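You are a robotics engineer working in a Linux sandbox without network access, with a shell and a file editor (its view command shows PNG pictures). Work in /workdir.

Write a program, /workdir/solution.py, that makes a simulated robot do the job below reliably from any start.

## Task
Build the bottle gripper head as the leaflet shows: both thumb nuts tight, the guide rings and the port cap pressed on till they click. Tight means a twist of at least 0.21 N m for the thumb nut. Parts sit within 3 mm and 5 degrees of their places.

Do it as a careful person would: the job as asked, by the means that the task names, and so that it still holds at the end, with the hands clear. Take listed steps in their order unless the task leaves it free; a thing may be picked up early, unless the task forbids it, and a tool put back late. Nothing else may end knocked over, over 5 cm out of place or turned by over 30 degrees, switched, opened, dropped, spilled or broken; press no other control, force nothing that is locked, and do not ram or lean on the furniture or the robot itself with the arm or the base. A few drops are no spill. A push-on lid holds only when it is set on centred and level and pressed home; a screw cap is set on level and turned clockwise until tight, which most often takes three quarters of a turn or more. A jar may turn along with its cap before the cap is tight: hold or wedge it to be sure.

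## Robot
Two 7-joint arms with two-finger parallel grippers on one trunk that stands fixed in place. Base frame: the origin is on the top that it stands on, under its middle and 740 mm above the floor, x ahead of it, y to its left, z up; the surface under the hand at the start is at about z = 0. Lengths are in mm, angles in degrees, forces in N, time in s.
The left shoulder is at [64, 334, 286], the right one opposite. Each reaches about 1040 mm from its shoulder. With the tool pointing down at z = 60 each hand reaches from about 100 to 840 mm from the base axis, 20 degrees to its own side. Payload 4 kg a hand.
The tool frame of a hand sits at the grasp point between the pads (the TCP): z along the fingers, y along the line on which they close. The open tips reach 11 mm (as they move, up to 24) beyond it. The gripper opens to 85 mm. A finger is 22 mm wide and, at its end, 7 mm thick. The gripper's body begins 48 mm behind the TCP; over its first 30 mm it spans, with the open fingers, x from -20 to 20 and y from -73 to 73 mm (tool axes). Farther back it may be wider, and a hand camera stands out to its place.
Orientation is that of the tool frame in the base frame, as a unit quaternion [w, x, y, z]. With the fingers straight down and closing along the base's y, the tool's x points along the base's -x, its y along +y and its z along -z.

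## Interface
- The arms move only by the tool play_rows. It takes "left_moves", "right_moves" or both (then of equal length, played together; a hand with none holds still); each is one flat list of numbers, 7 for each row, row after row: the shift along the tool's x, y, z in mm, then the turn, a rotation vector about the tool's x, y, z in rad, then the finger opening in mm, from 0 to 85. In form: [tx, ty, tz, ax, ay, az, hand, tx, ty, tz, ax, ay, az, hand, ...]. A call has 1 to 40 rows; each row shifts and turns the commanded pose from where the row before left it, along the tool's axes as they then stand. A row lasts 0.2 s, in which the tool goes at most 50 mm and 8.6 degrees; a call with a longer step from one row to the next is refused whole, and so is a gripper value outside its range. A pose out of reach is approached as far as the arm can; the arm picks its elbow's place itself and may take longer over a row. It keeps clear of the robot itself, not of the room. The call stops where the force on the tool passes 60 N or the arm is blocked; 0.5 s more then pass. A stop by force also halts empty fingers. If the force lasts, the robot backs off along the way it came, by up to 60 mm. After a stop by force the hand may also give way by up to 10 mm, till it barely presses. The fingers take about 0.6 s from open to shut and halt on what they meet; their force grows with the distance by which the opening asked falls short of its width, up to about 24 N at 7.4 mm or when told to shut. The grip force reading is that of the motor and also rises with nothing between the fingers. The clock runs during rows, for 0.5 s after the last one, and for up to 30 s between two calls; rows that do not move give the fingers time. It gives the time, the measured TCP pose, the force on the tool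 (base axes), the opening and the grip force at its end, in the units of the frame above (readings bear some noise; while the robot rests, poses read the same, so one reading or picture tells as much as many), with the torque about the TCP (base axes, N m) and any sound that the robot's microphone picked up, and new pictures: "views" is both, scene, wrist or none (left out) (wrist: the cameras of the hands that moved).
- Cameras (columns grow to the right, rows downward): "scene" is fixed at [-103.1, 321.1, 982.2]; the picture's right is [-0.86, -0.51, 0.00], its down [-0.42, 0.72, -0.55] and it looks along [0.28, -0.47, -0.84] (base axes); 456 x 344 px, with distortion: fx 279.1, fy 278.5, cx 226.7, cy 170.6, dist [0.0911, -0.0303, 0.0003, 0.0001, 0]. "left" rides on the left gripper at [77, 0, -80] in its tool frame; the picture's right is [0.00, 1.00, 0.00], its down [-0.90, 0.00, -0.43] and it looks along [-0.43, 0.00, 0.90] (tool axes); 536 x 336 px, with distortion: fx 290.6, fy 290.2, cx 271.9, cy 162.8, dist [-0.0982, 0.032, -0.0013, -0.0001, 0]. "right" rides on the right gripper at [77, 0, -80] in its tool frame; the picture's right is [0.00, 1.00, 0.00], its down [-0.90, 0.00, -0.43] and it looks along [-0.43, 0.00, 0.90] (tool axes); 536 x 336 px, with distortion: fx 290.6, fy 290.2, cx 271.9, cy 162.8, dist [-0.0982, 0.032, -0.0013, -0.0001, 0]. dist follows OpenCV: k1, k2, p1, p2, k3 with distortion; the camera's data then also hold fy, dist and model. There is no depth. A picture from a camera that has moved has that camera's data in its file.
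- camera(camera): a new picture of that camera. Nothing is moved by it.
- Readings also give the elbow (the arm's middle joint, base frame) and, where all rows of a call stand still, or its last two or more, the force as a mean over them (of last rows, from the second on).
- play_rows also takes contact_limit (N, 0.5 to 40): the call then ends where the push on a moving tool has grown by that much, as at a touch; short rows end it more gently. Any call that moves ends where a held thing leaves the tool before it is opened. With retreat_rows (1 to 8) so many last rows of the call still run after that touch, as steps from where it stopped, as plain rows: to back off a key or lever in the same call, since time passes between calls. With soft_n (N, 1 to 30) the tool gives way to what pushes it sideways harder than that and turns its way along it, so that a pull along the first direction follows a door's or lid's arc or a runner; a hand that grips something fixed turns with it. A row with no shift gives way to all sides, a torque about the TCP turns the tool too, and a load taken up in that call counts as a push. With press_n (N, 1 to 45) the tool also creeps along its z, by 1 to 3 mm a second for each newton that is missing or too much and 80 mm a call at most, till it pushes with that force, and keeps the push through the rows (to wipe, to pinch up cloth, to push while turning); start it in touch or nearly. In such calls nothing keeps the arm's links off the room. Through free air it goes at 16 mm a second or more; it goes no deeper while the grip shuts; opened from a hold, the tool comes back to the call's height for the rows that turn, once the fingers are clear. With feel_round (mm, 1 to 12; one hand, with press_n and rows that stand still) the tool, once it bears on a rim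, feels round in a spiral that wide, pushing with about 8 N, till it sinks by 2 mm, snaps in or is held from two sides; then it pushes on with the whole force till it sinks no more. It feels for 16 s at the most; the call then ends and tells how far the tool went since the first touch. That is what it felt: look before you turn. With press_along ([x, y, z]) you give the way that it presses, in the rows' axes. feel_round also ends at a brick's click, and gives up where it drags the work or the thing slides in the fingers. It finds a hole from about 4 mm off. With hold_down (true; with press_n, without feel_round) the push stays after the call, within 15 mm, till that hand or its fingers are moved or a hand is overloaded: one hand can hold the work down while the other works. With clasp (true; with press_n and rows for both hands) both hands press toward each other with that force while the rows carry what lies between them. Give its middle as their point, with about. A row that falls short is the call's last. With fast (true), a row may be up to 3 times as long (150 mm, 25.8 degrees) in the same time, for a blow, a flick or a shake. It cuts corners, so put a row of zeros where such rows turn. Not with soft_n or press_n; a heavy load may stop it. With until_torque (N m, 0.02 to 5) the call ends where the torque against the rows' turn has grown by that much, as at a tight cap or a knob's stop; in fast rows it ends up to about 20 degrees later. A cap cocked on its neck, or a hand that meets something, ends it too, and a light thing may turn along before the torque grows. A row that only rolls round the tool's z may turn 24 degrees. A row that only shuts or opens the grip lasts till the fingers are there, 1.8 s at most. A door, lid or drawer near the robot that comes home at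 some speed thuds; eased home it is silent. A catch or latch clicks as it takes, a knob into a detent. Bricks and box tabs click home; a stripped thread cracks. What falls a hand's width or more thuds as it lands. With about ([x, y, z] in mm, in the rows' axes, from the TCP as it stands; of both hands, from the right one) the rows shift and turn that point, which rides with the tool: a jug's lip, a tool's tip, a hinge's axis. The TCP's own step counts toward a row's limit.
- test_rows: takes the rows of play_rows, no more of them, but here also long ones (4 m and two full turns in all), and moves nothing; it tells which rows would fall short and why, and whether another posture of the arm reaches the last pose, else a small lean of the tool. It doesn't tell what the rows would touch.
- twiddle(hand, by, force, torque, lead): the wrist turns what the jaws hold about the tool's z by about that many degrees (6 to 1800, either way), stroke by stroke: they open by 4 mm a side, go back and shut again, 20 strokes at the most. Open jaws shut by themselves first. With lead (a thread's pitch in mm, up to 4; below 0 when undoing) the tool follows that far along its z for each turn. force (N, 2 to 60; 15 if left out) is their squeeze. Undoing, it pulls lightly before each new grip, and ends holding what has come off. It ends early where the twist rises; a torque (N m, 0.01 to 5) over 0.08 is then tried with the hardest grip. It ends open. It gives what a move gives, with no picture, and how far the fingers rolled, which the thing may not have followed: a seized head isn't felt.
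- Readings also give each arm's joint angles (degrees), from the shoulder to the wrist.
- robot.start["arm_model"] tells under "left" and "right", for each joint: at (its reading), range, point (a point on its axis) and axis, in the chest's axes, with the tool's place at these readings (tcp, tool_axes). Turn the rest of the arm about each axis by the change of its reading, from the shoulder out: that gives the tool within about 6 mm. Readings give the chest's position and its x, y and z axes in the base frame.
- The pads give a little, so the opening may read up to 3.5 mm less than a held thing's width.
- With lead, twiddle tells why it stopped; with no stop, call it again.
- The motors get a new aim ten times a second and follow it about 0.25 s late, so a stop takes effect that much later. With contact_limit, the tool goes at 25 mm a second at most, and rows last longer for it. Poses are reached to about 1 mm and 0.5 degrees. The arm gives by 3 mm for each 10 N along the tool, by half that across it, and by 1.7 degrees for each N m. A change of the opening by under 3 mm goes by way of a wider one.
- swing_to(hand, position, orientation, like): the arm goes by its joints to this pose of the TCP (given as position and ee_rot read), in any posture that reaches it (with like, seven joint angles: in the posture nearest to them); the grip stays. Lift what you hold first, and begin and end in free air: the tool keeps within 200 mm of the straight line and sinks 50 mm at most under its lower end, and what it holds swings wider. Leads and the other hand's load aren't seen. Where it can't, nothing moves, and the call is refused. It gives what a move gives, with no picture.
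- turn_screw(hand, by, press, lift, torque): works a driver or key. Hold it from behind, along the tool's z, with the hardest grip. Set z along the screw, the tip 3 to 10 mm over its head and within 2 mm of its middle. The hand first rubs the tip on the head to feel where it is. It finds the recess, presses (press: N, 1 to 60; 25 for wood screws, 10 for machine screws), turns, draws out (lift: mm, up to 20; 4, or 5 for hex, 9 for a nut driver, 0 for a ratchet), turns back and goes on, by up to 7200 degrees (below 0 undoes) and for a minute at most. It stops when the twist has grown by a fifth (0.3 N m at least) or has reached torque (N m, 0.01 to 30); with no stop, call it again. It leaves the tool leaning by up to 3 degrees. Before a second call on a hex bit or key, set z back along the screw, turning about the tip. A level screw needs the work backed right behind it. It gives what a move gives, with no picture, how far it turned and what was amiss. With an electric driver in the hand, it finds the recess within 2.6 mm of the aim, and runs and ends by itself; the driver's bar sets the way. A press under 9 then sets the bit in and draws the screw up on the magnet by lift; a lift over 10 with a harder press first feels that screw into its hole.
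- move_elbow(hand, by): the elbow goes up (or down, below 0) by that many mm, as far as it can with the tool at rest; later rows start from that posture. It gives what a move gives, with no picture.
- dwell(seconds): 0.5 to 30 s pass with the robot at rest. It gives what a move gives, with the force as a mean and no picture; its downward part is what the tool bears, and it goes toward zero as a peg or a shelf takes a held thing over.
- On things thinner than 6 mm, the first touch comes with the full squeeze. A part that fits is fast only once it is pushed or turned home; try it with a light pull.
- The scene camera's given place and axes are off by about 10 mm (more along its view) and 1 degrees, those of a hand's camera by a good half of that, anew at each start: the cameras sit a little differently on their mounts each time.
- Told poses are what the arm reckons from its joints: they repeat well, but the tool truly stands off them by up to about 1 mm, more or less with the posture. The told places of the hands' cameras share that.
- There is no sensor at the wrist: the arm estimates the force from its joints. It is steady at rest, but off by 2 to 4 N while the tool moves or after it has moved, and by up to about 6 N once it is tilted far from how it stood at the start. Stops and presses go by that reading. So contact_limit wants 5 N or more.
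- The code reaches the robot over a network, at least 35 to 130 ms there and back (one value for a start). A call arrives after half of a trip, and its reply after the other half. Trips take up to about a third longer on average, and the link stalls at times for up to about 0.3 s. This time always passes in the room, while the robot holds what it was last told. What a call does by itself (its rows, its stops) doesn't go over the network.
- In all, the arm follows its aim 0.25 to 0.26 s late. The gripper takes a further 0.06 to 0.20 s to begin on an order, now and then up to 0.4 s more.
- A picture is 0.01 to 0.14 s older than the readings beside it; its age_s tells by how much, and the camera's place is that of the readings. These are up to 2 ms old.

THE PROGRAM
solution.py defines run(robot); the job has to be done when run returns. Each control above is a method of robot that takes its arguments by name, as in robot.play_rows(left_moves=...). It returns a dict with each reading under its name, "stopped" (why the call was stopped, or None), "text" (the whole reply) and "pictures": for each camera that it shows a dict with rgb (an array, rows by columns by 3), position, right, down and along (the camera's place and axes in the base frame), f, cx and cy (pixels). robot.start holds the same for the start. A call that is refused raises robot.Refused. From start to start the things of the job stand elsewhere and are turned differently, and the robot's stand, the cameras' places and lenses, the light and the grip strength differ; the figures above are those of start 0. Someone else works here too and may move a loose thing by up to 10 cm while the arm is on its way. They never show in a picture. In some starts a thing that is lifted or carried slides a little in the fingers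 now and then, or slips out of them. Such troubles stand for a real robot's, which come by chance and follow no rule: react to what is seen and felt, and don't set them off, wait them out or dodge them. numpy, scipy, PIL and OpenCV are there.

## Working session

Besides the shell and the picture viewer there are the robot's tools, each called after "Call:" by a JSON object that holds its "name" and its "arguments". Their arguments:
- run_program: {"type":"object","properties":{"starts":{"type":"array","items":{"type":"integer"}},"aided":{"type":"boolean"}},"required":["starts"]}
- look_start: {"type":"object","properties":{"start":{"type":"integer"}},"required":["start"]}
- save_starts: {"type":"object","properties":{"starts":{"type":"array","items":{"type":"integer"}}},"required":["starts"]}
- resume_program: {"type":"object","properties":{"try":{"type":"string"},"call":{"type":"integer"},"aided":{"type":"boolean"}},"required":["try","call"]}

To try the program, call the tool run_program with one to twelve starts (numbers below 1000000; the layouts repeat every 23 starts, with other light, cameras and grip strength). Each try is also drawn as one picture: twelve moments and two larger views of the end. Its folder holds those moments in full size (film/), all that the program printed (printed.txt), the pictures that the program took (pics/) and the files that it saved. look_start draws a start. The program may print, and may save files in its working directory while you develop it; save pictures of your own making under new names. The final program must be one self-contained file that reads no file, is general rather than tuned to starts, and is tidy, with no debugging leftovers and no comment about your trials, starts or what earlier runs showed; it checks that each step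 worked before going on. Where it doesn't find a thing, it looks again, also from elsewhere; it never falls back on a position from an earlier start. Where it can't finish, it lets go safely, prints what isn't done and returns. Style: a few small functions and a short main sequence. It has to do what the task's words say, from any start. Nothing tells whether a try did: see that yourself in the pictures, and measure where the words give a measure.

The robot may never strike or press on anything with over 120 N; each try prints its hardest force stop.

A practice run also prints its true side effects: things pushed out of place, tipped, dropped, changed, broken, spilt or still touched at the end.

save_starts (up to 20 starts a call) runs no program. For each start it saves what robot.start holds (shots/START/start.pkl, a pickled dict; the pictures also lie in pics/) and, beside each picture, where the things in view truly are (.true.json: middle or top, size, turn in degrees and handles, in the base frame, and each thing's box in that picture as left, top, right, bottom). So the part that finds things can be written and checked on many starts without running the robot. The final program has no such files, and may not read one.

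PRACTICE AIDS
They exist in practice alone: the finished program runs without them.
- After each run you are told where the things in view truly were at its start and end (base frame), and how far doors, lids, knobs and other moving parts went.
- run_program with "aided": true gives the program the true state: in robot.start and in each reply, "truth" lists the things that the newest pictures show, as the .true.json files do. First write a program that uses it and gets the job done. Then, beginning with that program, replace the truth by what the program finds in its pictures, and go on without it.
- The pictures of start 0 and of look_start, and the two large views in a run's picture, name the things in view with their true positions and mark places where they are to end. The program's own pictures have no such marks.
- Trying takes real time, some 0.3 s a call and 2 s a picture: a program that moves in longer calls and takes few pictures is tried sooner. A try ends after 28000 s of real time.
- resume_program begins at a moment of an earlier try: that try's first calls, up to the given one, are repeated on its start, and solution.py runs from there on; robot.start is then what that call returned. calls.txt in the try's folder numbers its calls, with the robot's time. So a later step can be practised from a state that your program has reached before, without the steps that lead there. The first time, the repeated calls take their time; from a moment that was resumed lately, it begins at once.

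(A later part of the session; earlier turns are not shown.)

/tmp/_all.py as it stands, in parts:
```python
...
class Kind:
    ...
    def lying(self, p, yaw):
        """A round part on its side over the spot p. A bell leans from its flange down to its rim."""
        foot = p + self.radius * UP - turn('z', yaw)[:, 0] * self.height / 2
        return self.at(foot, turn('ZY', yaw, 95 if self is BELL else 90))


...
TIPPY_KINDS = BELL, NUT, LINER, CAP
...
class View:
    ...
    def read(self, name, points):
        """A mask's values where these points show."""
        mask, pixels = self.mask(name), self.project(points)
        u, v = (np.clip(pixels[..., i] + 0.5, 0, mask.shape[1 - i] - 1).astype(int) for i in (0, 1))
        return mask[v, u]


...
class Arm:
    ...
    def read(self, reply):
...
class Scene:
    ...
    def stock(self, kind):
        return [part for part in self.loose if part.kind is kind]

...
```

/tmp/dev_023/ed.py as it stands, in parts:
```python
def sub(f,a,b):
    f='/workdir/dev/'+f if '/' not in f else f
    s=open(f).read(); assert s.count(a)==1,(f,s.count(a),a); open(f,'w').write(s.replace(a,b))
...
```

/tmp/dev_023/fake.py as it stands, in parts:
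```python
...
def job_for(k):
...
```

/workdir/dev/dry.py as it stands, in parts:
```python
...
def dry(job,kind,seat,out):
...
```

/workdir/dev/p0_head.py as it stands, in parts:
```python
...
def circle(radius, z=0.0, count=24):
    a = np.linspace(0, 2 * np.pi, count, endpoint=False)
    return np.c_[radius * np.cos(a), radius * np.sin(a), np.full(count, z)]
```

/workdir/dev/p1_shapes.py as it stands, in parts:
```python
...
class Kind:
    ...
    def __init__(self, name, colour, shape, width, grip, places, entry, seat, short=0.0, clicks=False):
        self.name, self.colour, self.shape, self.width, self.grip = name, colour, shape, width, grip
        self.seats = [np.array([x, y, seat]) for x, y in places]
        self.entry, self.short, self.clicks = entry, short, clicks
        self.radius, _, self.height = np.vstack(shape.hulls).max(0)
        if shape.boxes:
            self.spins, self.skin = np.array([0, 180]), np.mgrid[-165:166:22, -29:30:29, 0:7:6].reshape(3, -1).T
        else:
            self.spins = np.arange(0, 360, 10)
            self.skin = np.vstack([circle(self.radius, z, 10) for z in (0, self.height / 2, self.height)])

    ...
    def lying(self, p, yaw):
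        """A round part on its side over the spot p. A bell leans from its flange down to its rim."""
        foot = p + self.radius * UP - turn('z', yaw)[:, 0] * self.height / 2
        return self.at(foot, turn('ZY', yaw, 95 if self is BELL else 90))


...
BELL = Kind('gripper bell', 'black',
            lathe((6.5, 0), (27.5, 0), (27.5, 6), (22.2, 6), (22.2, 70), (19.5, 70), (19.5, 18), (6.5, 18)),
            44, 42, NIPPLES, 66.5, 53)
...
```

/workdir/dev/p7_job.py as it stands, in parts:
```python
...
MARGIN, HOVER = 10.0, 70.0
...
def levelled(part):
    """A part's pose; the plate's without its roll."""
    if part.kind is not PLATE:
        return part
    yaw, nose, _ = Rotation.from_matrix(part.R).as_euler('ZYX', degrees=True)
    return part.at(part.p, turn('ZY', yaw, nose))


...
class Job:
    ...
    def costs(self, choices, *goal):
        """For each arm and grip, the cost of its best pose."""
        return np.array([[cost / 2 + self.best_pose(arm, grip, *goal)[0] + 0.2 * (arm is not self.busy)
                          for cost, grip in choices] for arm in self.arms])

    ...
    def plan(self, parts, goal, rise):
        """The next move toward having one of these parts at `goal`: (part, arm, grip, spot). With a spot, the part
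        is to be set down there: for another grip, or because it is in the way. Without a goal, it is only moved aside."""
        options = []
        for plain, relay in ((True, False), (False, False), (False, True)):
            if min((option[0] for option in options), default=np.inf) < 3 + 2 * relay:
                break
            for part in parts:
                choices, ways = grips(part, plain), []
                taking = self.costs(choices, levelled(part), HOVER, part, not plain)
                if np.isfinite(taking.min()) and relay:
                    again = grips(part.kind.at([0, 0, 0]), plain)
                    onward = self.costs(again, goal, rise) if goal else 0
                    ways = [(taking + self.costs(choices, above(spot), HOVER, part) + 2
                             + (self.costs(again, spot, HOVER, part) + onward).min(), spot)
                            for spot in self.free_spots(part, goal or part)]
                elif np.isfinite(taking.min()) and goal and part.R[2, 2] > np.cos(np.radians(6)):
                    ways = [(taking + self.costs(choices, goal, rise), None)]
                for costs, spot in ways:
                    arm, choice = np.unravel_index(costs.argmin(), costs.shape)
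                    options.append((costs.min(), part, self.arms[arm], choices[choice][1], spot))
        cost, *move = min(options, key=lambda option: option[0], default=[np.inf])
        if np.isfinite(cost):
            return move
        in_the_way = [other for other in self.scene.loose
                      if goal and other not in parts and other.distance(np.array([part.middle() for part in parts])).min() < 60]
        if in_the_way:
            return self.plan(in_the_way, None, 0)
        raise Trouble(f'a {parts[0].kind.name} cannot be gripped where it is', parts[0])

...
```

```bash
cd /workdir && cat dev/p2_vision.py dev/p3_find.py dev/p4_detect.py
```

```text
# ---------------------------------------------------------------- seeing

COLOURS = {  # on logarithms of red/green, blue/green and green, each relative to the table
    'red': lambda r, b, g: (r > 0.45) & (b > -0.3),
    'green': lambda r, b, g: (r < -0.3) & (b < 0.05) & (g > -1.2),
    'blue': lambda r, b, g: (r < -0.15) & (b > 0.33) & (g > -1.4),
    'amber': lambda r, b, g: (r > 0) & (b < -0.42),
    'white': lambda r, b, g: (np.abs(r + 0.06) < 0.13) & (b < 0.25) & (g + 3 * b > 0.3) & (g > -0.2),
    'black': lambda r, b, g: (g - 3 * np.clip(b, 0, 0.12) < -0.85) & (r < 0.3) & (np.abs(b) < 0.35) | (g + r < -1.4),
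    'table': lambda r, b, g: (np.abs(r) < 0.07) & (np.abs(b + 0.03) < 0.085) & (g > -0.9),
}


class Camera:
    """What is learnt about one hand camera: its mount's error and the table's colour in it."""

    def __init__(self):
        self.shift, self.twist, self.tint = np.zeros(3), np.eye(3), np.full(3, 150.0)


class View:
    """One picture of a hand camera, with the hand's pose and opening."""

    def __init__(self, picture, camera, hand, width):
        self.camera, self.rgb, self.hand, self.width = camera, picture['rgb'], hand, width
        self.smooth = cv2.GaussianBlur(self.rgb.astype(np.float32), (0, 0), 0.7)
        self.K = np.array([[picture['f'], 0, picture['cx']], [0, picture['fy'], picture['cy']], [0, 0, 1]])
        self.dist = np.array(picture['dist'], float)
        axes = np.array([picture['right'], picture['down'], picture['along']]).T
        self.told = np.array(picture['position'], float), Rotation.from_matrix(axes).as_matrix()
        self.masks = {}

    @property
    def eye(self):
        return self.told[0] + self.told[1] @ self.camera.shift

    @property
    def axes(self):
        return self.told[1] @ self.camera.twist

    def project(self, points):
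        q = (points - self.eye) @ self.axes
        x, y = (np.clip(q[..., i] / np.maximum(q[..., 2], 1e-3), -1.5, 1.5) for i in (0, 1))
        k1, k2, p1, p2, _ = self.dist
        r = x * x + y * y
        gain = 1 + k1 * r + k2 * r * r
        bent = np.stack([x * gain + 2 * p1 * x * y + p2 * (r + 2 * x * x),
                         y * gain + 2 * p2 * x * y + p1 * (r + 2 * y * y)], -1)
        return bent * self.K.diagonal()[:2] + self.K[:2, 2]

    def rays(self, pixels):
        flat = cv2.undistortPoints(np.array(pixels, float).reshape(-1, 1, 2), self.K, self.dist)[:, 0]
        return unit(np.c_[flat, np.ones(len(flat))] @ self.axes.T)

    def silhouette(self, hulls):
        """The pixels that these convex sets of points cover."""
        covered = np.zeros(self.rgb.shape[:2], np.uint8)
        for hull in hulls:
            ahead = hull[(hull - self.eye) @ self.axes[:, 2] > 1]
            if len(ahead) > 2:
                cv2.fillConvexPoly(covered, cv2.convexHull(np.round(self.project(ahead)).astype(np.int32)), 1)
        return covered

    def without(self, things):
        """This view, blind where these things show."""
        view, covered = copy.copy(self), self.silhouette([hull for thing in things for hull in thing.hulls()])
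        view.masks = {'open': self.mask('open') & (grown(covered, 2) == 0)}
        return view

    def mask(self, name):
        """The pixels of a colour, or ('open') those that the fingers and the border leave free."""
        if name not in self.masks and name == 'open':
            covered = self.silhouette([self.hand.world(hull) for hull in finger_hulls(self.width)])
            self.masks[name] = np.pad(grown(covered, 1)[3:-3, 3:-3] == 0, 3)
        elif name not in self.masks:
            r, g, b = np.log(self.smooth / self.camera.tint + 0.05).transpose(2, 0, 1)
            self.masks[name] = COLOURS[name](r - g, b - g, g) & self.mask('open')
        return self.masks[name]

    def read(self, name, points):
        """A mask's values where these points show."""
        mask, pixels = self.mask(name), self.project(points)
        u, v = (np.clip(pixels[..., i] + 0.5, 0, mask.shape[1 - i] - 1).astype(int) for i in (0, 1))
        return mask[v, u]


def grown(mask, pixels):
    return cv2.dilate(mask, np.ones((2 * pixels + 1, 2 * pixels + 1)))


def tip_reach(width):
    """How far the finger tips stand beyond the TCP at this opening."""
    return np.sqrt(57.15 ** 2 - (37.6 - (85 - width) / 2) ** 2) - 32.04


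def finger_hulls(width):
    """Corner points (tool frame) of the convex pieces of the fingers that the hand's camera sees."""
    h, t = width / 2, tip_reach(width)
    pieces = [(11, [(h, t), (h + 7, t), (h + 14, t - 6), (h + 14, t - 38), (h, t - 38)]),
              (19, [(h + 2, t - 36), (h + 17, t - 34), (h + 35, t - 46), (h + 35, t - 60), (h - 6, t - 60)])]
    return [np.array([(x, side * y, z) for x in (-half, half) for y, z in outline])
            for half, outline in pieces for side in (-1, 1)]


def edge_strips(thing, view, reach, masked):
    """Across each visible edge point: the edge contrast every half pixel, and its motion per twist."""
    points, along = thing.shape.edges(thing.local(view.eye))
    points, along = thing.world(points), along @ thing.R.T
    keep = (points[:, 2] > 0.05) & (view.read('open', points) | (not masked))
    points, along, pixels = points[keep], along[keep], view.project(points[keep])
    if len(points) < 4:
        return np.zeros((0, 4 * reach + 1)), np.zeros((0, 6))
    across = unit(view.project(points + 0.1 * along) - pixels)[:, ::-1] * [1, -1]
    slope = np.stack([np.sum((view.project(points + 0.1 * e) - pixels) * across, 1) / 0.1 for e in np.eye(3)], 1)
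    grid = (pixels[:, None] + across[:, None] * np.arange(-reach - 0.5, reach + 0.6, 0.5)[:, None]).astype(np.float32)
    strip = cv2.remap(view.smooth, grid[..., 0], grid[..., 1], cv2.INTER_CUBIC, borderMode=cv2.BORDER_REPLICATE)
    contrast = np.linalg.norm(strip[:, 2:] - strip[:, :-2], axis=2) / np.sqrt(strip.mean((1, 2))[:, None] + 10)
    return contrast, np.c_[slope, np.radians(np.cross(points - thing.p, slope))]


def fit(thing, views, spread, masked=True):
    """Fits a thing's edges to the pictures. `spread` is the doubt in its three shifts (mm) and three turns
    (degrees), in its own axes. Returns the fitted thing and the share of its edges that were found."""
    spread, total, share = np.array(spread, float), np.zeros(6), 0.0
    for search, window in ((1, 1.5), (0.4, 1.5), (0, 1.5), (0, 1.0), (0, 0.8)):
        reach = 16 if search else 4
        contrast, motion = map(np.vstack, zip(*[edge_strips(thing, view, reach, masked) for view in views]))
        if len(contrast) < 8:
            return thing, 0.0
        motion = motion @ np.kron(np.eye(2), thing.R) * spread
        left, mid, right = contrast[:, :-2], contrast[:, 1:-1], contrast[:, 2:]
        peaks = np.where((mid >= left) & (mid > right), np.clip((mid - 0.35) / 1.2, 0, 1), 0)
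        offsets = np.arange(-reach + 0.5, reach, 0.5)
        step = np.zeros(6)
        if search:
            tries = np.vstack([step, search * RANDOM.uniform(-1.5, 1.5, (80 * np.count_nonzero(spread) ** 2, 6))])
            wide = cv2.GaussianBlur(cv2.dilate(peaks, np.ones((1, 3))), (9, 1), 1 + search)
            index = np.clip(2 * (tries @ motion.T + reach) - 0.5, 0, len(offsets) - 1).astype(int)
            step = tries[wide[np.arange(len(wide)), index].sum(1).argmax()]
        best = (peaks * np.exp(-0.5 * ((offsets - (motion @ step)[:, None]) / window) ** 2)).argmax(1)
        a, b, c, strength = (m[np.arange(len(best)), best] for m in (left, mid, right, peaks))
        found = offsets[best] + 0.25 * (a - c) / np.minimum(a - 2 * b + c, -1e-6) * (strength > 0)
        for _ in range(5):
            weight = strength / (1 + ((found - motion @ step) / (0.5 * window)) ** 2) ** 2
            step = np.linalg.solve(motion.T * weight @ motion + np.eye(6), motion.T * weight @ found - total)
        total += step
        share = np.mean(np.minimum(2 * strength, 1) * (np.abs(found - motion @ step) < 0.9))
        step *= spread
        thing = thing.at(thing.world(step[:3]), thing.R @ Rotation.from_rotvec(step[3:], degrees=True).as_matrix())
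    return thing, share


def match_features(views):
    """Pairs of views with the pixels that show the same details."""
    sift, pairs = cv2.SIFT_create(contrastThreshold=0.008, enable_precise_upscale=True), []
    found = [sift.detectAndCompute(cv2.cvtColor(v.rgb, cv2.COLOR_RGB2GRAY), v.mask('open').astype(np.uint8))
             for v in views]
    for i, j in itertools.combinations(range(len(views)), 2):
        if min(len(found[i][0]), len(found[j][0])) > 5:
            good = [a for a, b in cv2.BFMatcher().knnMatch(found[i][1], found[j][1], 2) if a.distance < 0.75 * b.distance]
            if len(good) > 4:
                pairs.append((views[i], views[j], [found[i][0][m.queryIdx].pt for m in good],
                              [found[j][0][m.trainIdx].pt for m in good]))
    return pairs


def triangulate(pairs):
    """Where the matched rays meet, and by how many pixels they miss each other."""
    points, misses = [np.zeros((0, 3))], [np.zeros(0)]
    for one, two, pixels_one, pixels_two in pairs:
        a, b, base = one.rays(pixels_one), two.rays(pixels_two), two.eye - one.eye
        na, nb, normal = np.cross(b, base), np.cross(a, base), np.cross(a, b)
        misses.append(one.K[0, 0] * np.sum(a * na, 1) / np.sqrt(np.sum(na ** 2 + nb ** 2, 1)))
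        points.append(one.eye - a * (np.sum(na * normal, 1) / (np.sum(normal ** 2, 1) + 1e-9))[:, None])
    return np.vstack(points), np.concatenate(misses)


def calibrate(views):
    """Corrects a camera's mount: its place from the finger pads, its turn from the details that views share."""
    camera, mean = views[0].camera, copy.copy(views[0])
    mean.smooth = np.mean([view.smooth for view in views], 0)
    h, t = mean.width / 2, tip_reach(mean.width)
    lines = np.array([[(x, h + y, t - 36), (x, h + y, t - 7)] for x, y in ((11, 6.55), (11, 1.43), (-11, 0.05))]
                     + 3 * [[(x, h + 1.5, t - z), (x, h + 6, t - z)] for x, z in ((11, 37.45), (9.6, 1.65))])
    pads = Thing(Shape(lines=np.vstack([lines, lines * [1, -1, 1]])), mean.hand.p, mean.hand.R)
    pivot, pairs = (pads.world([5, 0, -10]) - mean.told[0]) @ mean.told[1], match_features(views)

    def misses(degrees):
        seen = camera.twist.T @ (pivot - camera.shift)
        camera.twist = Rotation.from_rotvec(degrees, degrees=True).as_matrix()
        camera.shift = pivot - camera.twist @ seen
        return np.r_[triangulate(pairs)[1], 0.3 * degrees]

    degrees, around = np.zeros(3), np.array(list(itertools.product((-8, 0, 8), repeat=2)))
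    lengthwise = np.arange(-24, 25, 2)[:, None] * UP
    for starts, scale in ((np.c_[around, np.zeros(9)], 3), (lengthwise, 1), (lengthwise[10:15], 0.5)):
        fits = [fit(pads.at(pads.world(start), pads.R), [mean], [3, 3, 1, 0, 0, 0], False) for start in starts]
        camera.shift = camera.shift - (max(fits, key=lambda f: f[1])[0].p - pads.p) @ mean.told[1]
        degrees = least_squares(misses, degrees, loss='arctan', f_scale=2 * scale).x
        misses(degrees)
    ground = np.mgrid[100:450:10, -350:350:10, 0:1].reshape(3, -1).T
    colours = []
    for view in views:
        u, v = view.project(ground[view.read('open', ground)]).astype(int).T
        colours.append(view.smooth[v, u])
        view.masks = {}
    camera.tint = np.median(np.vstack(colours), 0)
    points, off = triangulate(pairs)
    return points[np.abs(off) < 1]


# ---------------------------------------------------------------- finding things

CELL = 4.0


def footprints(views, colour, heights, grid):
    """For each ground cell: the share of the views that show this colour at all these heights above it."""
    points = grid + np.multiply.outer(heights, UP)[:, None, None]
    seen = sum(view.read('open', points).all(0) for view in views)
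    hits = sum(view.read(colour, points).all(0) for view in views)
    return (hits / (seen + 0.3)).astype(np.float32)


def propose(views, pattern, yaws, count, middle=(400, 0), half=(620, 920)):
    """The best places for a pattern of (colour, heights, points, weights), as (position, rotation)."""
    x, y = (np.arange(m - h, m + h, CELL) for m, h in zip(middle, half))
    grid = np.stack(np.meshgrid(x, y, [0.0], indexing='ij'), -1)[:, :, 0]
    layers = [(footprints(views, colour, heights, grid), points, weights) for colour, heights, points, weights in pattern]
    scores = np.zeros((len(yaws), len(x), len(y)), np.float32)
    for score, yaw in zip(scores, yaws):
        for layer, points, weights in layers:
            cells = np.round(np.array(points)[:, :2] @ turn('z', yaw)[:2, :2].T / CELL).astype(int)
            kernel = np.zeros(2 * np.abs(cells).max(0) + 1, np.float32)
            np.add.at(kernel, tuple((cells + np.abs(cells).max(0)).T), weights)
            score += cv2.filter2D(layer, -1, kernel, borderType=cv2.BORDER_CONSTANT)
    best = scores.max(0)
    peaks = np.argwhere((best >= grown(best, 4)) & (best > 0.12))
    peaks = sorted(map(tuple, peaks), key=lambda cell: -best[cell])[:count]
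    return [(grid[i, j], turn('z', yaws[scores[:, i, j].argmax()])) for i, j in peaks]


def best_fit(fits):
    return max(fits, key=lambda result: result[1], default=(None, 0.0))


def find_manifold(views):
    feet = [(x + dx, y) for x in (-125, 125) for dx in (-8, 8) for y in (-48, -40, 40, 48)]
    pattern = [('amber', [50, 62], NIPPLES, 0.25), ('amber', [42], [PORT], 0.25),
               ('blue', [4], feet, 0.04), ('blue', [45], [(x, 0) for x in range(-160, 161, 20)], -0.06)]
    return best_fit([fit(Thing(MANIFOLD, p, R @ turn('z', half_turn)), views, [3, 3, 0, 0, 0, 1.5])
                     for p, R in propose(views, pattern, np.arange(0, 360, 3), 4) for half_turn in (0, 180)])


def find_plate(views):
    solid = [(x, y) for x in (-160, -130, -115, -50, -33, 33, 50, 115, 130, 160) for y in (-20, 0, 20)]
    empty = NIPPLES + [(-178, 0), (178, 0)] + [(x, y) for x in (-125, -41, 41, 125) for y in (-42, 42)]
    pattern = [('blue', [15], solid + empty, [1 / len(solid)] * len(solid) + [-0.6 / len(empty)] * len(empty))]
    rough = [fit(PLATE.at(p + 12 * UP, R @ turn('x', roll)), views, [3, 3, 3, 4, 2, 1.5])[0]
             for p, R in propose(views, pattern, np.arange(0, 180, 3), 2) for roll in (-15, 0, 15)]
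    return best_fit([fit_plate(plate, views, [1.5, 1.5, 1.5, 3, 1, 0.5]) for plate in rough])


def fit_plate(plate, views, spread):
    """Fits the plate; where a corner comes out near the table, it lies on it."""
    plate, share = fit(plate, views, spread)
    lowest = plate.hulls()[0][:, 2].min()
    return plate.at(plate.p - lowest * (lowest < 5) * UP, plate.R), share


def fit_round(part, views, shift):
    """Fits a round part that stands or lies on something level."""
    return fit(part, views, [shift, shift, 0, 0, 0, 0] if part.stands() else [0, shift, shift, 2.5 * shift, 0, 0])


def likeness(part, view):
    """How well a view shows a round part: by its colour, within and around, and by its edges. Below zero if the
    view shows the table there."""
    if not view.read('open', part.middle()):
        return 0.0
    covered = view.silhouette([part.world(circle(part.kind.radius, 19))] if part.kind is GUIDE else part.hulls())
    inside = (grown(1 - covered, 1) == 0) & view.mask('open')
    band = (grown(covered, 5) > grown(covered, 1)) & view.mask('open')
    if inside.sum() < 20 or not band.any():
        return 0.0
    colour, table = view.mask(part.kind.colour), view.mask('table')
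    if (table & ~colour)[inside].mean() > 0.8:
        return -0.5
    fill = min(colour[inside].mean() / 0.65, 1) - 0.7 * colour[band].mean() - max(0.3 - table[band].mean(), 0)
    return fill * fit_round(part, [view], 1)[1] if fill > 0.3 else 0.0


def find_parts(views, kind, count, lying=False, **region):
    """Round parts of a kind that stand on the table, or lie on it, as (part, likeness)."""
    r, heights = kind.width / 2, np.array([0.9 if kind is GUIDE else 0.25, 0.9]) * kind.height
    radii, found = (0.7 * r, 0.85 * r, r + 7), []
    if lying:
        heights, radii = [r], (0.5 * r, 0.9 * r, 0.6 * kind.height + 7)
    points = np.vstack([circle(radius, heights[-1]) for radius in radii])
    pattern = [(kind.colour, heights, points, np.repeat([1, 1, -1.8], 24) / 48)]
    for p, _ in propose(views, pattern, [0], count, **region):
        showing = [view for view in views if view.read(kind.colour, p + points[:48]).mean() > 0.3]
        guesses = [kind.lying(p, yaw) for yaw in range(0, 360, 20)] if lying else [kind.at(p)]
        for guess in guesses if showing else ():
            part, _ = fit_round(guess, showing, 4)
            marks = np.sort([0] + [likeness(part, view) for view in views])
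            found.append((part, marks[-1] + 0.3 * marks[-2] + marks[marks < 0].sum()))
    return found


def find_leaflet(views, points):
    """The leaflet's stand, from points on its printed face, which leans back by 30 degrees."""
    points = points[(points[:, 2] > 25) & (points[:, 2] < 275) & (np.hypot(*points[:, :2].T) < 1000)]
    most, face = 12, None
    for R in turn('z', np.arange(360)) if len(points) > most else ():
        along, back, z = (points @ R).T
        back = back - z * np.tan(np.radians(30))
        near = np.abs(back - back[:, None]) < 6
        on = near[near.sum(1).argmax()]
        if on.sum() > most:
            most, face = on.sum(), Thing(LEAFLET_FACE, R @ [np.median(along[on]), np.median(back[on]), 0], R)
    if face is None:
        return None
    face, _ = best_fit([fit(face.at(face.world([x, 0, 0]), face.R), views, [6, 3, 0, 0, 0, 1.5])
                        for x in range(-160, 161, 16)])
    return Thing(LEAFLET, face.p, face.R)
```

```bash
cd /workdir && cat dev/z_debug.py dev/dry.py dev/fake.py dev/build.sh dev/lg.sh dev/ed.py; cat dev/vlib.py; ls runs | tail -40
```

```text
# ================= DEV ONLY
import pickle, time, traceback
np.set_printoptions(precision=1, suppress=True, linewidth=220)
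_LOG = open('log.txt', 'w'); _S = dict(t=0, n=0, pic=0, truth=None, job=None, tag='')
def _log(*a):
    print('%6.1f' % _S['t'], *a, file=_LOG, flush=True)
def _hpr(R):
    h, p, r = Rotation.from_matrix(R * [-1, 1, -1]).as_euler('ZYX', degrees=True); return np.array([h, -p, r])
def _show(x):
    if isinstance(x, Thing): return f'<{x.kind.name if x.kind else "thing"} {x.p} {Rotation.from_matrix(x.R).as_euler("ZYX", degrees=True)}>'
    if isinstance(x, Kind): return x.name
    if isinstance(x, Arm): return x.side
    if isinstance(x, View): return 'view'
    if isinstance(x, (tuple, list)): return '(' + ', '.join(map(_show, x[:8])) + ')'
    if isinstance(x, np.ndarray) and x.shape == (3, 3) and abs(x).max() < 1.01: return 'hpr' + str(_hpr(x))
    if isinstance(x, np.ndarray) and x.size > 9: return 'arr'
    if isinstance(x, float): return '%.2f' % x
    return str(x)
class _Spy:
    def __init__(s, robot): s._r = robot; s.start = robot.start; s.Refused = robot.Refused
    def __getattr__(s, name):
        def call(**kw):
            try: d = getattr(s._r, name)(**kw)
            except Exception as e: _log('REFUSED', name, repr(e)[:300]); raise
            _S['n'] += 1; _S['t'] = d.get('t', _S['t']); _S['truth'] = d.get('truth') or _S['truth']; _S['last'] = d
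            if name == 'camera': return d
            side = kw.get('hand') or ('left' if 'left_moves' in kw else 'right')
            w, x, y, z = d[side + '_ee_rot']; rows = kw.get(side + '_moves', [])
            extra = [l for l in d['text'].split('\n') if l.strip() and not l.startswith(('left_', 'right_', 'chest', 't:')) and 'joints allow' not in l and 'changed by as much' not in l]
            _log('   #%d' % _S['n'], side[0], name[:5], len(rows) // 7, {k: v for k, v in kw.items() if np.isscalar(v) and k != 'hand'} or '', np.array(d[side + '_position']),
                 _hpr(Rotation.from_quat([x, y, z, w]).as_matrix()), 'w', d[side + '_grip_width'], 'F', np.array(d[side + '_ft_force']), 'Tz', d[side + '_ft_torque'][2],
                 'j3 %.0f' % d[side + '_joint angles'][2], 'f%.0f' % d[side + '_finger_force'], 'STOP' if d['stopped'] else '', ' | '.join(extra)[:330])
            return d
        return call
def _trace(cls, name):
    f = getattr(cls, name)
    def g(self, *a, **k):
        if name in ('mount', 'pick', 'insert', 'tighten', 'set_down', 'survey', 'search', 'find', 'inspect', 'recover'): _log(name.upper(), _show(a)); _S['tag'] = name
        c = time.process_time()
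        try: r = f(self, *a, **k)
        except (Trouble, DeadEnd) as e: _log('TROUBLE in', name, e); raise
        if name in ('plan', 'search'): _log('  ', name, '->', _show(r), 'cpu %.1f' % (time.process_time() - c))
        return r
    setattr(cls, name, g)
for _n in ('mount', 'pick', 'insert', 'tighten', 'set_down', 'survey', 'plan', 'confirm', 'find', 'search', 'inspect', 'recover'):
    if hasattr(Job, _n): _trace(Job, _n)
_trace(Scene, 'route')
_fit = fit
def fit(thing, views, spread, masked=True):
    r = _fit(thing, views, spread, masked)
    import sys
    who = sys._getframe(1).f_code.co_name
    if who in ('fit_round', 'fit_plate'): who = sys._getframe(2).f_code.co_name
    if who not in ('<listcomp>', 'likeness', 'find_parts', 'calibrate', 'find_manifold', 'find_plate', 'find_leaflet'):
        _log('   fit in', who, _show(thing), 'moved', thing.local(r[0].p), Rotation.from_matrix(thing.R.T @ r[0].R).as_rotvec(degrees=True), 'share %.2f' % r[1])
    return r
_picture = Arm.picture
def _pic(self):
    v = _picture(self); d = _S['last']; c = self.camera; _S['pic'] += 1; sc = _S['job'].scene
    name = 'v%03d' % _S['pic']; _log('   picture', name, '#%d' % _S['n'], _S['tag'])
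    pic = dict(d['pictures'][self.side]); pic['rgb'] = cv2.imencode('.png', pic['rgb'])[1]
    pickle.dump(dict(pic=pic, p=self.hand.p, R=self.hand.R, width=self.width, side=self.side, truth=d.get('truth'), cam=(c.shift, c.twist, c.tint), tag=_S['tag'],
                     held=self.held and (self.held.kind.name, self.held.p, self.held.R), head=sc.head and (sc.head.p, sc.head.R, sc.head.shape.lathes, sc.head.shape.boxes),
                     loose=[(t.kind.name, t.p, t.R) for t in sc.loose], fixed=[(t.p, t.R) for t in sc.fixed[1:]]), open(name + '.pkl', 'wb'))
    return v
Arm.picture = _pic
_init = Job.__init__
def _new(self, robot): _init(self, robot); _S['job'] = self
Job.__init__ = _new
_run = run
def run(robot):
    t0 = time.time()
    try: _run(_Spy(robot))
    except Exception: _log(traceback.format_exc()); print(traceback.format_exc()[-600:])
    print('sim %.0f s, real %.0f s, cpu %.0f s, calls %d' % (_S['t'], time.time() - t0, time.process_time(), _S['n']))
exec(open('dev/vlib.py').read()); exec(open('dev/fake.py').read())
import re
def gname(g):
    pitch=round(np.degrees(np.arcsin(g.R.T[0,2]))); x,y,_=g.R.T@(tip_reach(grip_width(g))*UP-g.p)
    return f'{pitch or ""}'+('' if abs(x)<5.1 else 'x')+('' if abs(y)<1 else 'w')
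def dry(job,kind,seat,out):
    sc=job.scene; s=kind.name.split()[0][:3]
    def go(arm,p,R):
        if job.busy is not arm:
            b=job.busy; q=b.pose(b.mirrored(90,360,400,180,0)); sc.route(b,*q); b.hand=Thing(None,*q); job.busy=arm
        try: sc.route(arm,p,R)
        except Trouble: out.append(f'NOWAY{arm.stance(arm.hand.p,arm.hand.R).round()}->{arm.stance(p,R).round()}')
        arm.hand=Thing(None,p,R)
    try:
        for leg in range(4):
            rise=kind.entry-seat[2]-kind.short+55
            part,arm,grip,spot=job.plan(sc.stock(kind),job.seat(kind,seat),rise)
            c,h,wi,wo=job.best_pose(arm,grip,levelled(part),HOVER,part,True); arm.width=grip_width(grip)+10; go(arm,h.p+wi+HOVER*UP,h.R); arm.hand=Thing(None,h.p+wo+HOVER*UP,h.R)
            sc.loose.remove(part); arm.held=grip; arm.opening=0; arm.width=grip_width(grip)
            c2,h,*_=job.best_pose(arm,grip,above(spot) if spot else job.seat(kind,seat),HOVER if spot else rise); go(arm,h.p+(HOVER if spot else rise)*UP,h.R); arm.held=None
            s+=f':{arm.side[0]}{gname(grip)}{"i" if wi.any() else ""}{"o" if wo.any() else ""}({c:.0f},{c2:.0f})'
            if spot is None: break
            sc.loose.append(spot)
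    except Trouble as e: s+=':'+str(e); job.busy.held=None
    return s
if __name__=='__main__' and len(sys.argv)>1:
  for k in map(int,sys.argv[1:]):
    job=job_for(k); sc=job.scene; out=[]; t0=time.time()
    for o in TRUTH[str(k)]:
        if o['name'] in KINDS and not any(np.hypot(*(p.p[:2]-o['centre'][:2]))<10 for p in sc.loose): sc.loose.append(KINDS[o['name']].at([*o['centre'][:2],0]))
    for kind in (RING,BELL,PLATE,NUT,LINER,GUIDE,CAP):
        for seat in kind.seats:
            s=dry(job,kind,seat,out)
            sc.head.shape=sc.head.shape.plus(kind.shape,seat)
            if not re.fullmatch(r'\w+:[lr]-?(7|14|22)?\([012],[012]\)',s) or kind is PLATE: out.append(s)
    print(k,'%.0fs'%(time.time()-t0),' '.join(out),flush=True)
"""kinematic stand-in robot for planner tests"""
class FakeRobot:
    class Refused(Exception): pass
    def __init__(s):
        s.start={'left_position':[456.6,-54.3,378.1],'left_ee_rot':[0,0,1,0],'left_grip_width':85.,'left_ft_torque':[0,0,0],'right_ft_torque':[0,0,0],'right_position':[435.1,-643.8,310.9],'right_ee_rot':[0,0,1,0],'right_grip_width':85.}
def job_for(k):
    import os
    job=Job(FakeRobot()); f=f'/tmp/scene{k}.pkl'
    cams=stored(k); job.views=sum(survey_views(k,cams),[])
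    for a,c in zip(job.arms,cams): a.camera=c
    if os.path.exists(f):
        d=pickle.load(open(f,'rb')); sc=job.scene
        sc.head=Thing(MANIFOLD,*d['head']); sc.fixed+=[Thing(LEAFLET,*x) for x in d['leaf']]; sc.loose=[KINDS[n].at(p,R) for n,p,R in d['loose']]; sc.clutter=d['clutter']
    else:
        job.take_in(np.vstack([c.pts for c in cams])); sc=job.scene
        pickle.dump(dict(head=(sc.head.p,sc.head.R),leaf=[(t.p,t.R) for t in sc.fixed[1:]],loose=[(t.kind.name,t.p,t.R) for t in sc.loose],clutter=sc.clutter),open(f,'wb'))
    L,R=job.arms; L.hand=Thing(None,*L.pose(L.mirrored(*SURVEY[-1]))); R.hand=Thing(None,*R.pose(R.mirrored(*SURVEY[0]))); job.busy=R
    return job
def job_at(run, n):
    """the scene as it was at a saved picture"""
    k=int(run.split('start')[1])%23; job=job_for(k); v=vload(f'/workdir/runs/{run}/v{n:03d}.pkl'); sc=job.scene
    sc.head,sc.loose=v.head,v.loose; sc.fixed[1:]=[Thing(LEAFLET,*x) for x in v.d['fixed']]
    for a in job.arms: a.hand=Thing(None,*a.pose(a.mirrored(90,360,400,180,0)))
    job.busy=job.arms[v.d['side']=='right']; job.busy.hand=v.hand
    return job,v
def why(sc,arm,p,R,opening,load=None):
    hand=hand_spheres(opening); c=p+hand[:,:3]@R.T; j,l=arm.posture(p[None],R[None])
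    names=['head','trunk','mast','leaf'][:2+len(sc.fixed)]+[t.kind.name for t in sc.loose]
    g=[(n,round(float((t.distance(c)-hand[:,3]).min()),1)) for n,t in zip(names,[sc.head,arm.trunk,*sc.fixed,*sc.loose])]
    return [x for x in g if x[1]<6],'links',[round(float(t.distance(l).min()-50)) for t in sc.fixed],'j',j[0].round()
#!/bin/bash
# dev/build.sh [final] [extra files]
cd /workdir
if [ "$1" = final ]; then cat dev/p[0-9]_*.py > solution.py; else cat dev/p[0-9]_*.py dev/z_debug.py "$@" > solution.py; fi
python3 -m py_compile solution.py && wc -l solution.py
#!/bin/bash
# lg.sh run 'from-pattern' lines
grep -m1 -A$3 "$2" runs/$1/log.txt | sed 's/stops so far: [0-9]*, the hardest at [0-9]* N//; s/{.contact_limit.: \([0-9]*\)}/cl\1/; s/play_ //; s/  */ /g; s/ Tz [-0-9.]*//; s/the commanded pose is now the measured one//; s/ \[0\. 0\. 0\.\]//g' | cut -c1-${4:-190}
def sub(f,a,b):
    f='/workdir/dev/'+f if '/' not in f else f
    s=open(f).read(); assert s.count(a)==1,(f,s.count(a),a); open(f,'w').write(s.replace(a,b))
def between(f,a,b,new):
    f='/workdir/dev/'+f if '/' not in f else f
    s=open(f).read(); i=s.index(a); j=s.index(b,i+1) if b else len(s); open(f,'w').write(s[:i]+new+s[j:])
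"""dev helper: loads the program's pieces and stored views"""
import glob, pickle, json, time, sys, os
_src = ''.join(open(f).read() for f in sorted(glob.glob('/workdir/dev/p[0-9]_*.py')))
open('/tmp/_all.py', 'w').write(_src)
exec(compile(_src, '/tmp/_all.py', 'exec'))
np.set_printoptions(precision=2, suppress=True, linewidth=200)
TRUTH = json.load(open('/workdir/dev/truth.json'))
def load(f, cam):
    d = pickle.load(open(f, 'rb')); v = View(d['pic'], cam, Thing(None, d['p'], d['R']), d.get('width', 85.2)); v.name = f.split('/')[-1][:-4]; v.d = d; return v
def camera_from(x):
    c = Camera(); c.shift = np.array(x[:3]); c.twist = Rotation.from_rotvec(x[3:]).as_matrix(); return c
def survey_views(k, cams=None):
    d = glob.glob(f'/workdir/runs/00[678]_start{k}')[0]; cams = cams or [Camera(), Camera()]
    return [[load(f'{d}/s{s}{i}.pkl', c) for i in range(8)] for s, c in zip('lr', cams)]
def overlay(things, v, cell=440, crop=True, gamma=.7, show_mask=None):
    uv = np.vstack([v.project(t.world(t.shape.edges(t.local(v.eye))[0])) for t in things])
    u = uv[(uv[:, 0] > 0) & (uv[:, 0] < 536) & (uv[:, 1] > 0) & (uv[:, 1] < 336)]
    if crop and len(u): c = (u.min(0) + u.max(0)) / 2; z = cell / ((u.max(0) - u.min(0)).max() + 24); size = (cell, cell)
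    else: c = np.array([268, 168]); z = cell / 536; size = (cell, int(336 * z))
    A = np.array([[z, 0, size[0] / 2 - z * c[0]], [0, z, size[1] / 2 - z * c[1]]])
    im = (255 * (v.rgb / 255.) ** gamma).astype(np.uint8)
    if show_mask: im[~v.mask(show_mask), 0] //= 2
    im = cv2.warpAffine(im, A, size, flags=cv2.INTER_CUBIC)
    for p in u: cv2.circle(im, tuple(int(round(a)) for a in A @ [*p, 1]), 1, (0, 255, 255), -1)
    cv2.putText(im, getattr(v, 'name', ''), (2, 12), 0, .45, (255, 0, 0)); return im
def sheet(ims, cols, out='/workdir/view/a.png'):
    ims = list(ims)
    while len(ims) % cols: ims.append(np.zeros_like(ims[0]))
    cv2.imwrite(out, np.vstack([np.hstack(ims[i:i + cols]) for i in range(0, len(ims), cols)])[:, :, ::-1])
KINDS={k.name:k for k in (RING,BELL,NUT,LINER,CAP,GUIDE,PLATE)}
def stored(k):
    S=pickle.load(open('/workdir/dev/cams.pkl','rb')); cams=[]
    for s in 'lr':
        c=Camera(); c.shift,c.twist,c.tint,c.pts=S[k,s]; cams.append(c)
    return cams
def hpr(R): return Rotation.from_matrix(R).as_euler('ZYX',degrees=True)
def vload(f):
    """a view saved by z_debug"""
    d=pickle.load(open(f,'rb')); pic=dict(d['pic']); pic['rgb']=cv2.imdecode(pic['rgb'],1); c=Camera(); c.shift,c.twist,c.tint=d['cam']
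    v=View(pic,c,Thing(None,d['p'],d['R']),d['width']); v.name=f.split('/')[-1][:-4]; v.d=d
    v.held=d['held'] and KINDS[d['held'][0]].at(*d['held'][1:]).out_of(v.hand)
    v.head=d['head'] and Thing(Shape(*d['head'][2:]),*d['head'][:2]); v.loose=[KINDS[n].at(p,R) for n,p,R in d['loose']]
    return v
011_start3
012_start3
013_start3
014_start3
015_start3
016_start3
017_start8
018_start1
018_start3
019_start1
019_start10
019_start3
019_start5
020_start3
021_start0
021_start11
021_start13
021_start16
021_start2
021_start22
021_start4
021_start7
021_start8
021_start9
022_start7
023_start0
023_start11
023_start16
023_start2
023_start22
023_start4
023_start5
023_start7
023_start8
023_start9
024_start11
025_start16
026_start16
027_start16
028_start16
```

```bash
cd /workdir && cat > /tmp/e.py <<'EOF'
exec(open('/workdir/dev/ed.py').read())
sub('p7_job.py', """                taking = self.costs(choices, levelled(part), HOVER, part, not plain)
                if np.isfinite(taking.min()) and relay:""", """                taking = self.costs(choices, levelled(part), HOVER, part, not plain)
                if np.isfinite(taking).any() and relay:""")
sub('p7_job.py', "elif np.isfinite(taking.min()) and goal", "elif np.isfinite(taking).any() and goal")
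EOF
python3 /tmp/e.py
cat > /tmp/l.py <<'EOF'
import sys
sys.argv=sys.argv[:1]
exec(open('dev/dry.py').read())
for k in (3,16,10):
    for kind in TIPPY_KINDS:
        for yaw in (20,130,250):
            job=job_for(k); sc=job.scene; out=[]
            st=sc.stock(kind); p=st[0].p
            sc.loose=[x for x in sc.loose if x.kind is not kind]+[kind.lying(p*[1,1,0],yaw)]
            t0=time.time(); s=dry(job,kind,kind.seats[0],out); print(k,yaw,s,out,'%.0fs'%(time.time()-t0),flush=True)
EOF
timeout 550 python3 /tmp/l.py
```

```text
3 20 gri:a gripper bell cannot be gripped where it is [] 1s
3 130 gri:a gripper bell cannot be gripped where it is [] 1s
3 250 gri:a gripper bell cannot be gripped where it is [] 2s
3 20 thu:r-45io(5,5):r(0,0) [] 12s
3 130 thu:l45(1,2):r(0,0) [] 11s
3 250 thu:r45(2,0):r(0,0) [] 12s
3 20 rub:a rubber liner cannot be gripped where it is [] 4s
3 130 rub:r45(4,0):r(0,0) [] 14s
3 250 rub:r45(3,0):r(0,0) [] 15s
3 20 por:r-45(1,3):r(0,1) [] 14s
3 130 por:l45(1,2):l-14(0,0) [] 14s
3 250 por:r45io(6,0):l(0,0) [] 14s
16 20 gri:a gripper bell cannot be gripped where it is [] 1s
16 130 gri:a gripper bell cannot be gripped where it is [] 1s
16 250 gri:a gripper bell cannot be gripped where it is [] 1s
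16 20 thu:r45(5,0):r7(0,0) [] 14s
16 130 thu:l45io(7,0):l(0,0) [] 12s
16 250 thu:a thumb nut cannot be gripped where it is [] 2s
16 20 rub:a rubber liner cannot be gripped where it is [] 1s
16 130 rub:r45io(5,0):l(0,0) [] 15s
16 250 rub:r45(3,0):l(0,0) [] 14s
16 20 por:a port cap cannot be gripped where it is [] 3s
16 130 por:l33(3,0):l(0,0) [] 15s
16 250 por:r45i(6,0):l(0,0) [] 17s
10 20 gri:a gripper bell cannot be gripped where it is [] 1s
10 130 gri:a gripper bell cannot be gripped where it is [] 1s
10 250 gri:a gripper bell cannot be gripped where it is [] 1s
10 20 thu:a thumb nut cannot be gripped where it is [] 2s
10 130 thu:a thumb nut cannot be gripped where it is [] 3s
10 250 thu:r45(5,0):r(0,0) [] 17s
10 20 rub:a rubber liner cannot be gripped where it is [] 3s
10 130 rub:a rubber liner cannot be gripped where it is [] 2s
10 250 rub:r45(2,0):r(0,0) [] 15s
10 20 por:r45(7,1):r7(0,0) [] 21s
10 130 por:r(1,0):a port cap cannot be gripped where it is [] 11s
10 250 por:r(1,0):a port cap cannot be gripped where it is [] 12s
```

```bash
cd /workdir && cat > /tmp/e.py <<'EOF'
exec(open('/workdir/dev/ed.py').read())
sub('p1_shapes.py', "self.skin = np.vstack([circle(self.radius, z, 10) for z in (0, self.height / 2, self.height)])",
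 "self.skin = np.vstack([circle(self.radius, 0, 10)] + [circle(width / 2, self.height / n, 10) for n in (1, 2)])")
sub('p1_shapes.py', "95 if self is BELL", "94 if self is BELL")
EOF
python3 /tmp/e.py
cat > /tmp/l.py <<'EOF'
import sys
sys.argv=sys.argv[:1]
exec(open('dev/dry.py').read())
for k in (3,16,10):
    for kind in (BELL,):
        for yaw in (20,130,250):
            job=job_for(k); sc=job.scene; out=[]
            st=sc.stock(kind); p=st[0].p
            sc.loose=[x for x in sc.loose if x.kind is not kind]+[kind.lying(p*[1,1,0],yaw)]
            t0=time.time(); s=dry(job,kind,kind.seats[0],out); print(k,yaw,s,out,'%.0fs'%(time.time()-t0),flush=True)
EOF
timeout 550 python3 /tmp/l.py; dev/build.sh
```

```text
3 20 gri:l45(2,0):l7(0,0) [] 13s
3 130 gri:a gripper bell cannot be gripped where it is [] 1s
3 250 gri:l-45(1,3):l(0,0) [] 14s
16 20 gri:l45(2,0):l7(0,0) [] 10s
16 130 gri:a gripper bell cannot be gripped where it is [] 1s
16 250 gri:l45(2,0):l7(0,0) [] 9s
10 20 gri:l-45(0,3):l(0,0) [] 11s
10 130 gri:l45(3,0):r(0,0) [] 11s
10 250 gri:r45(1,1):r(0,0) [] 9s
1302 solution.py
```

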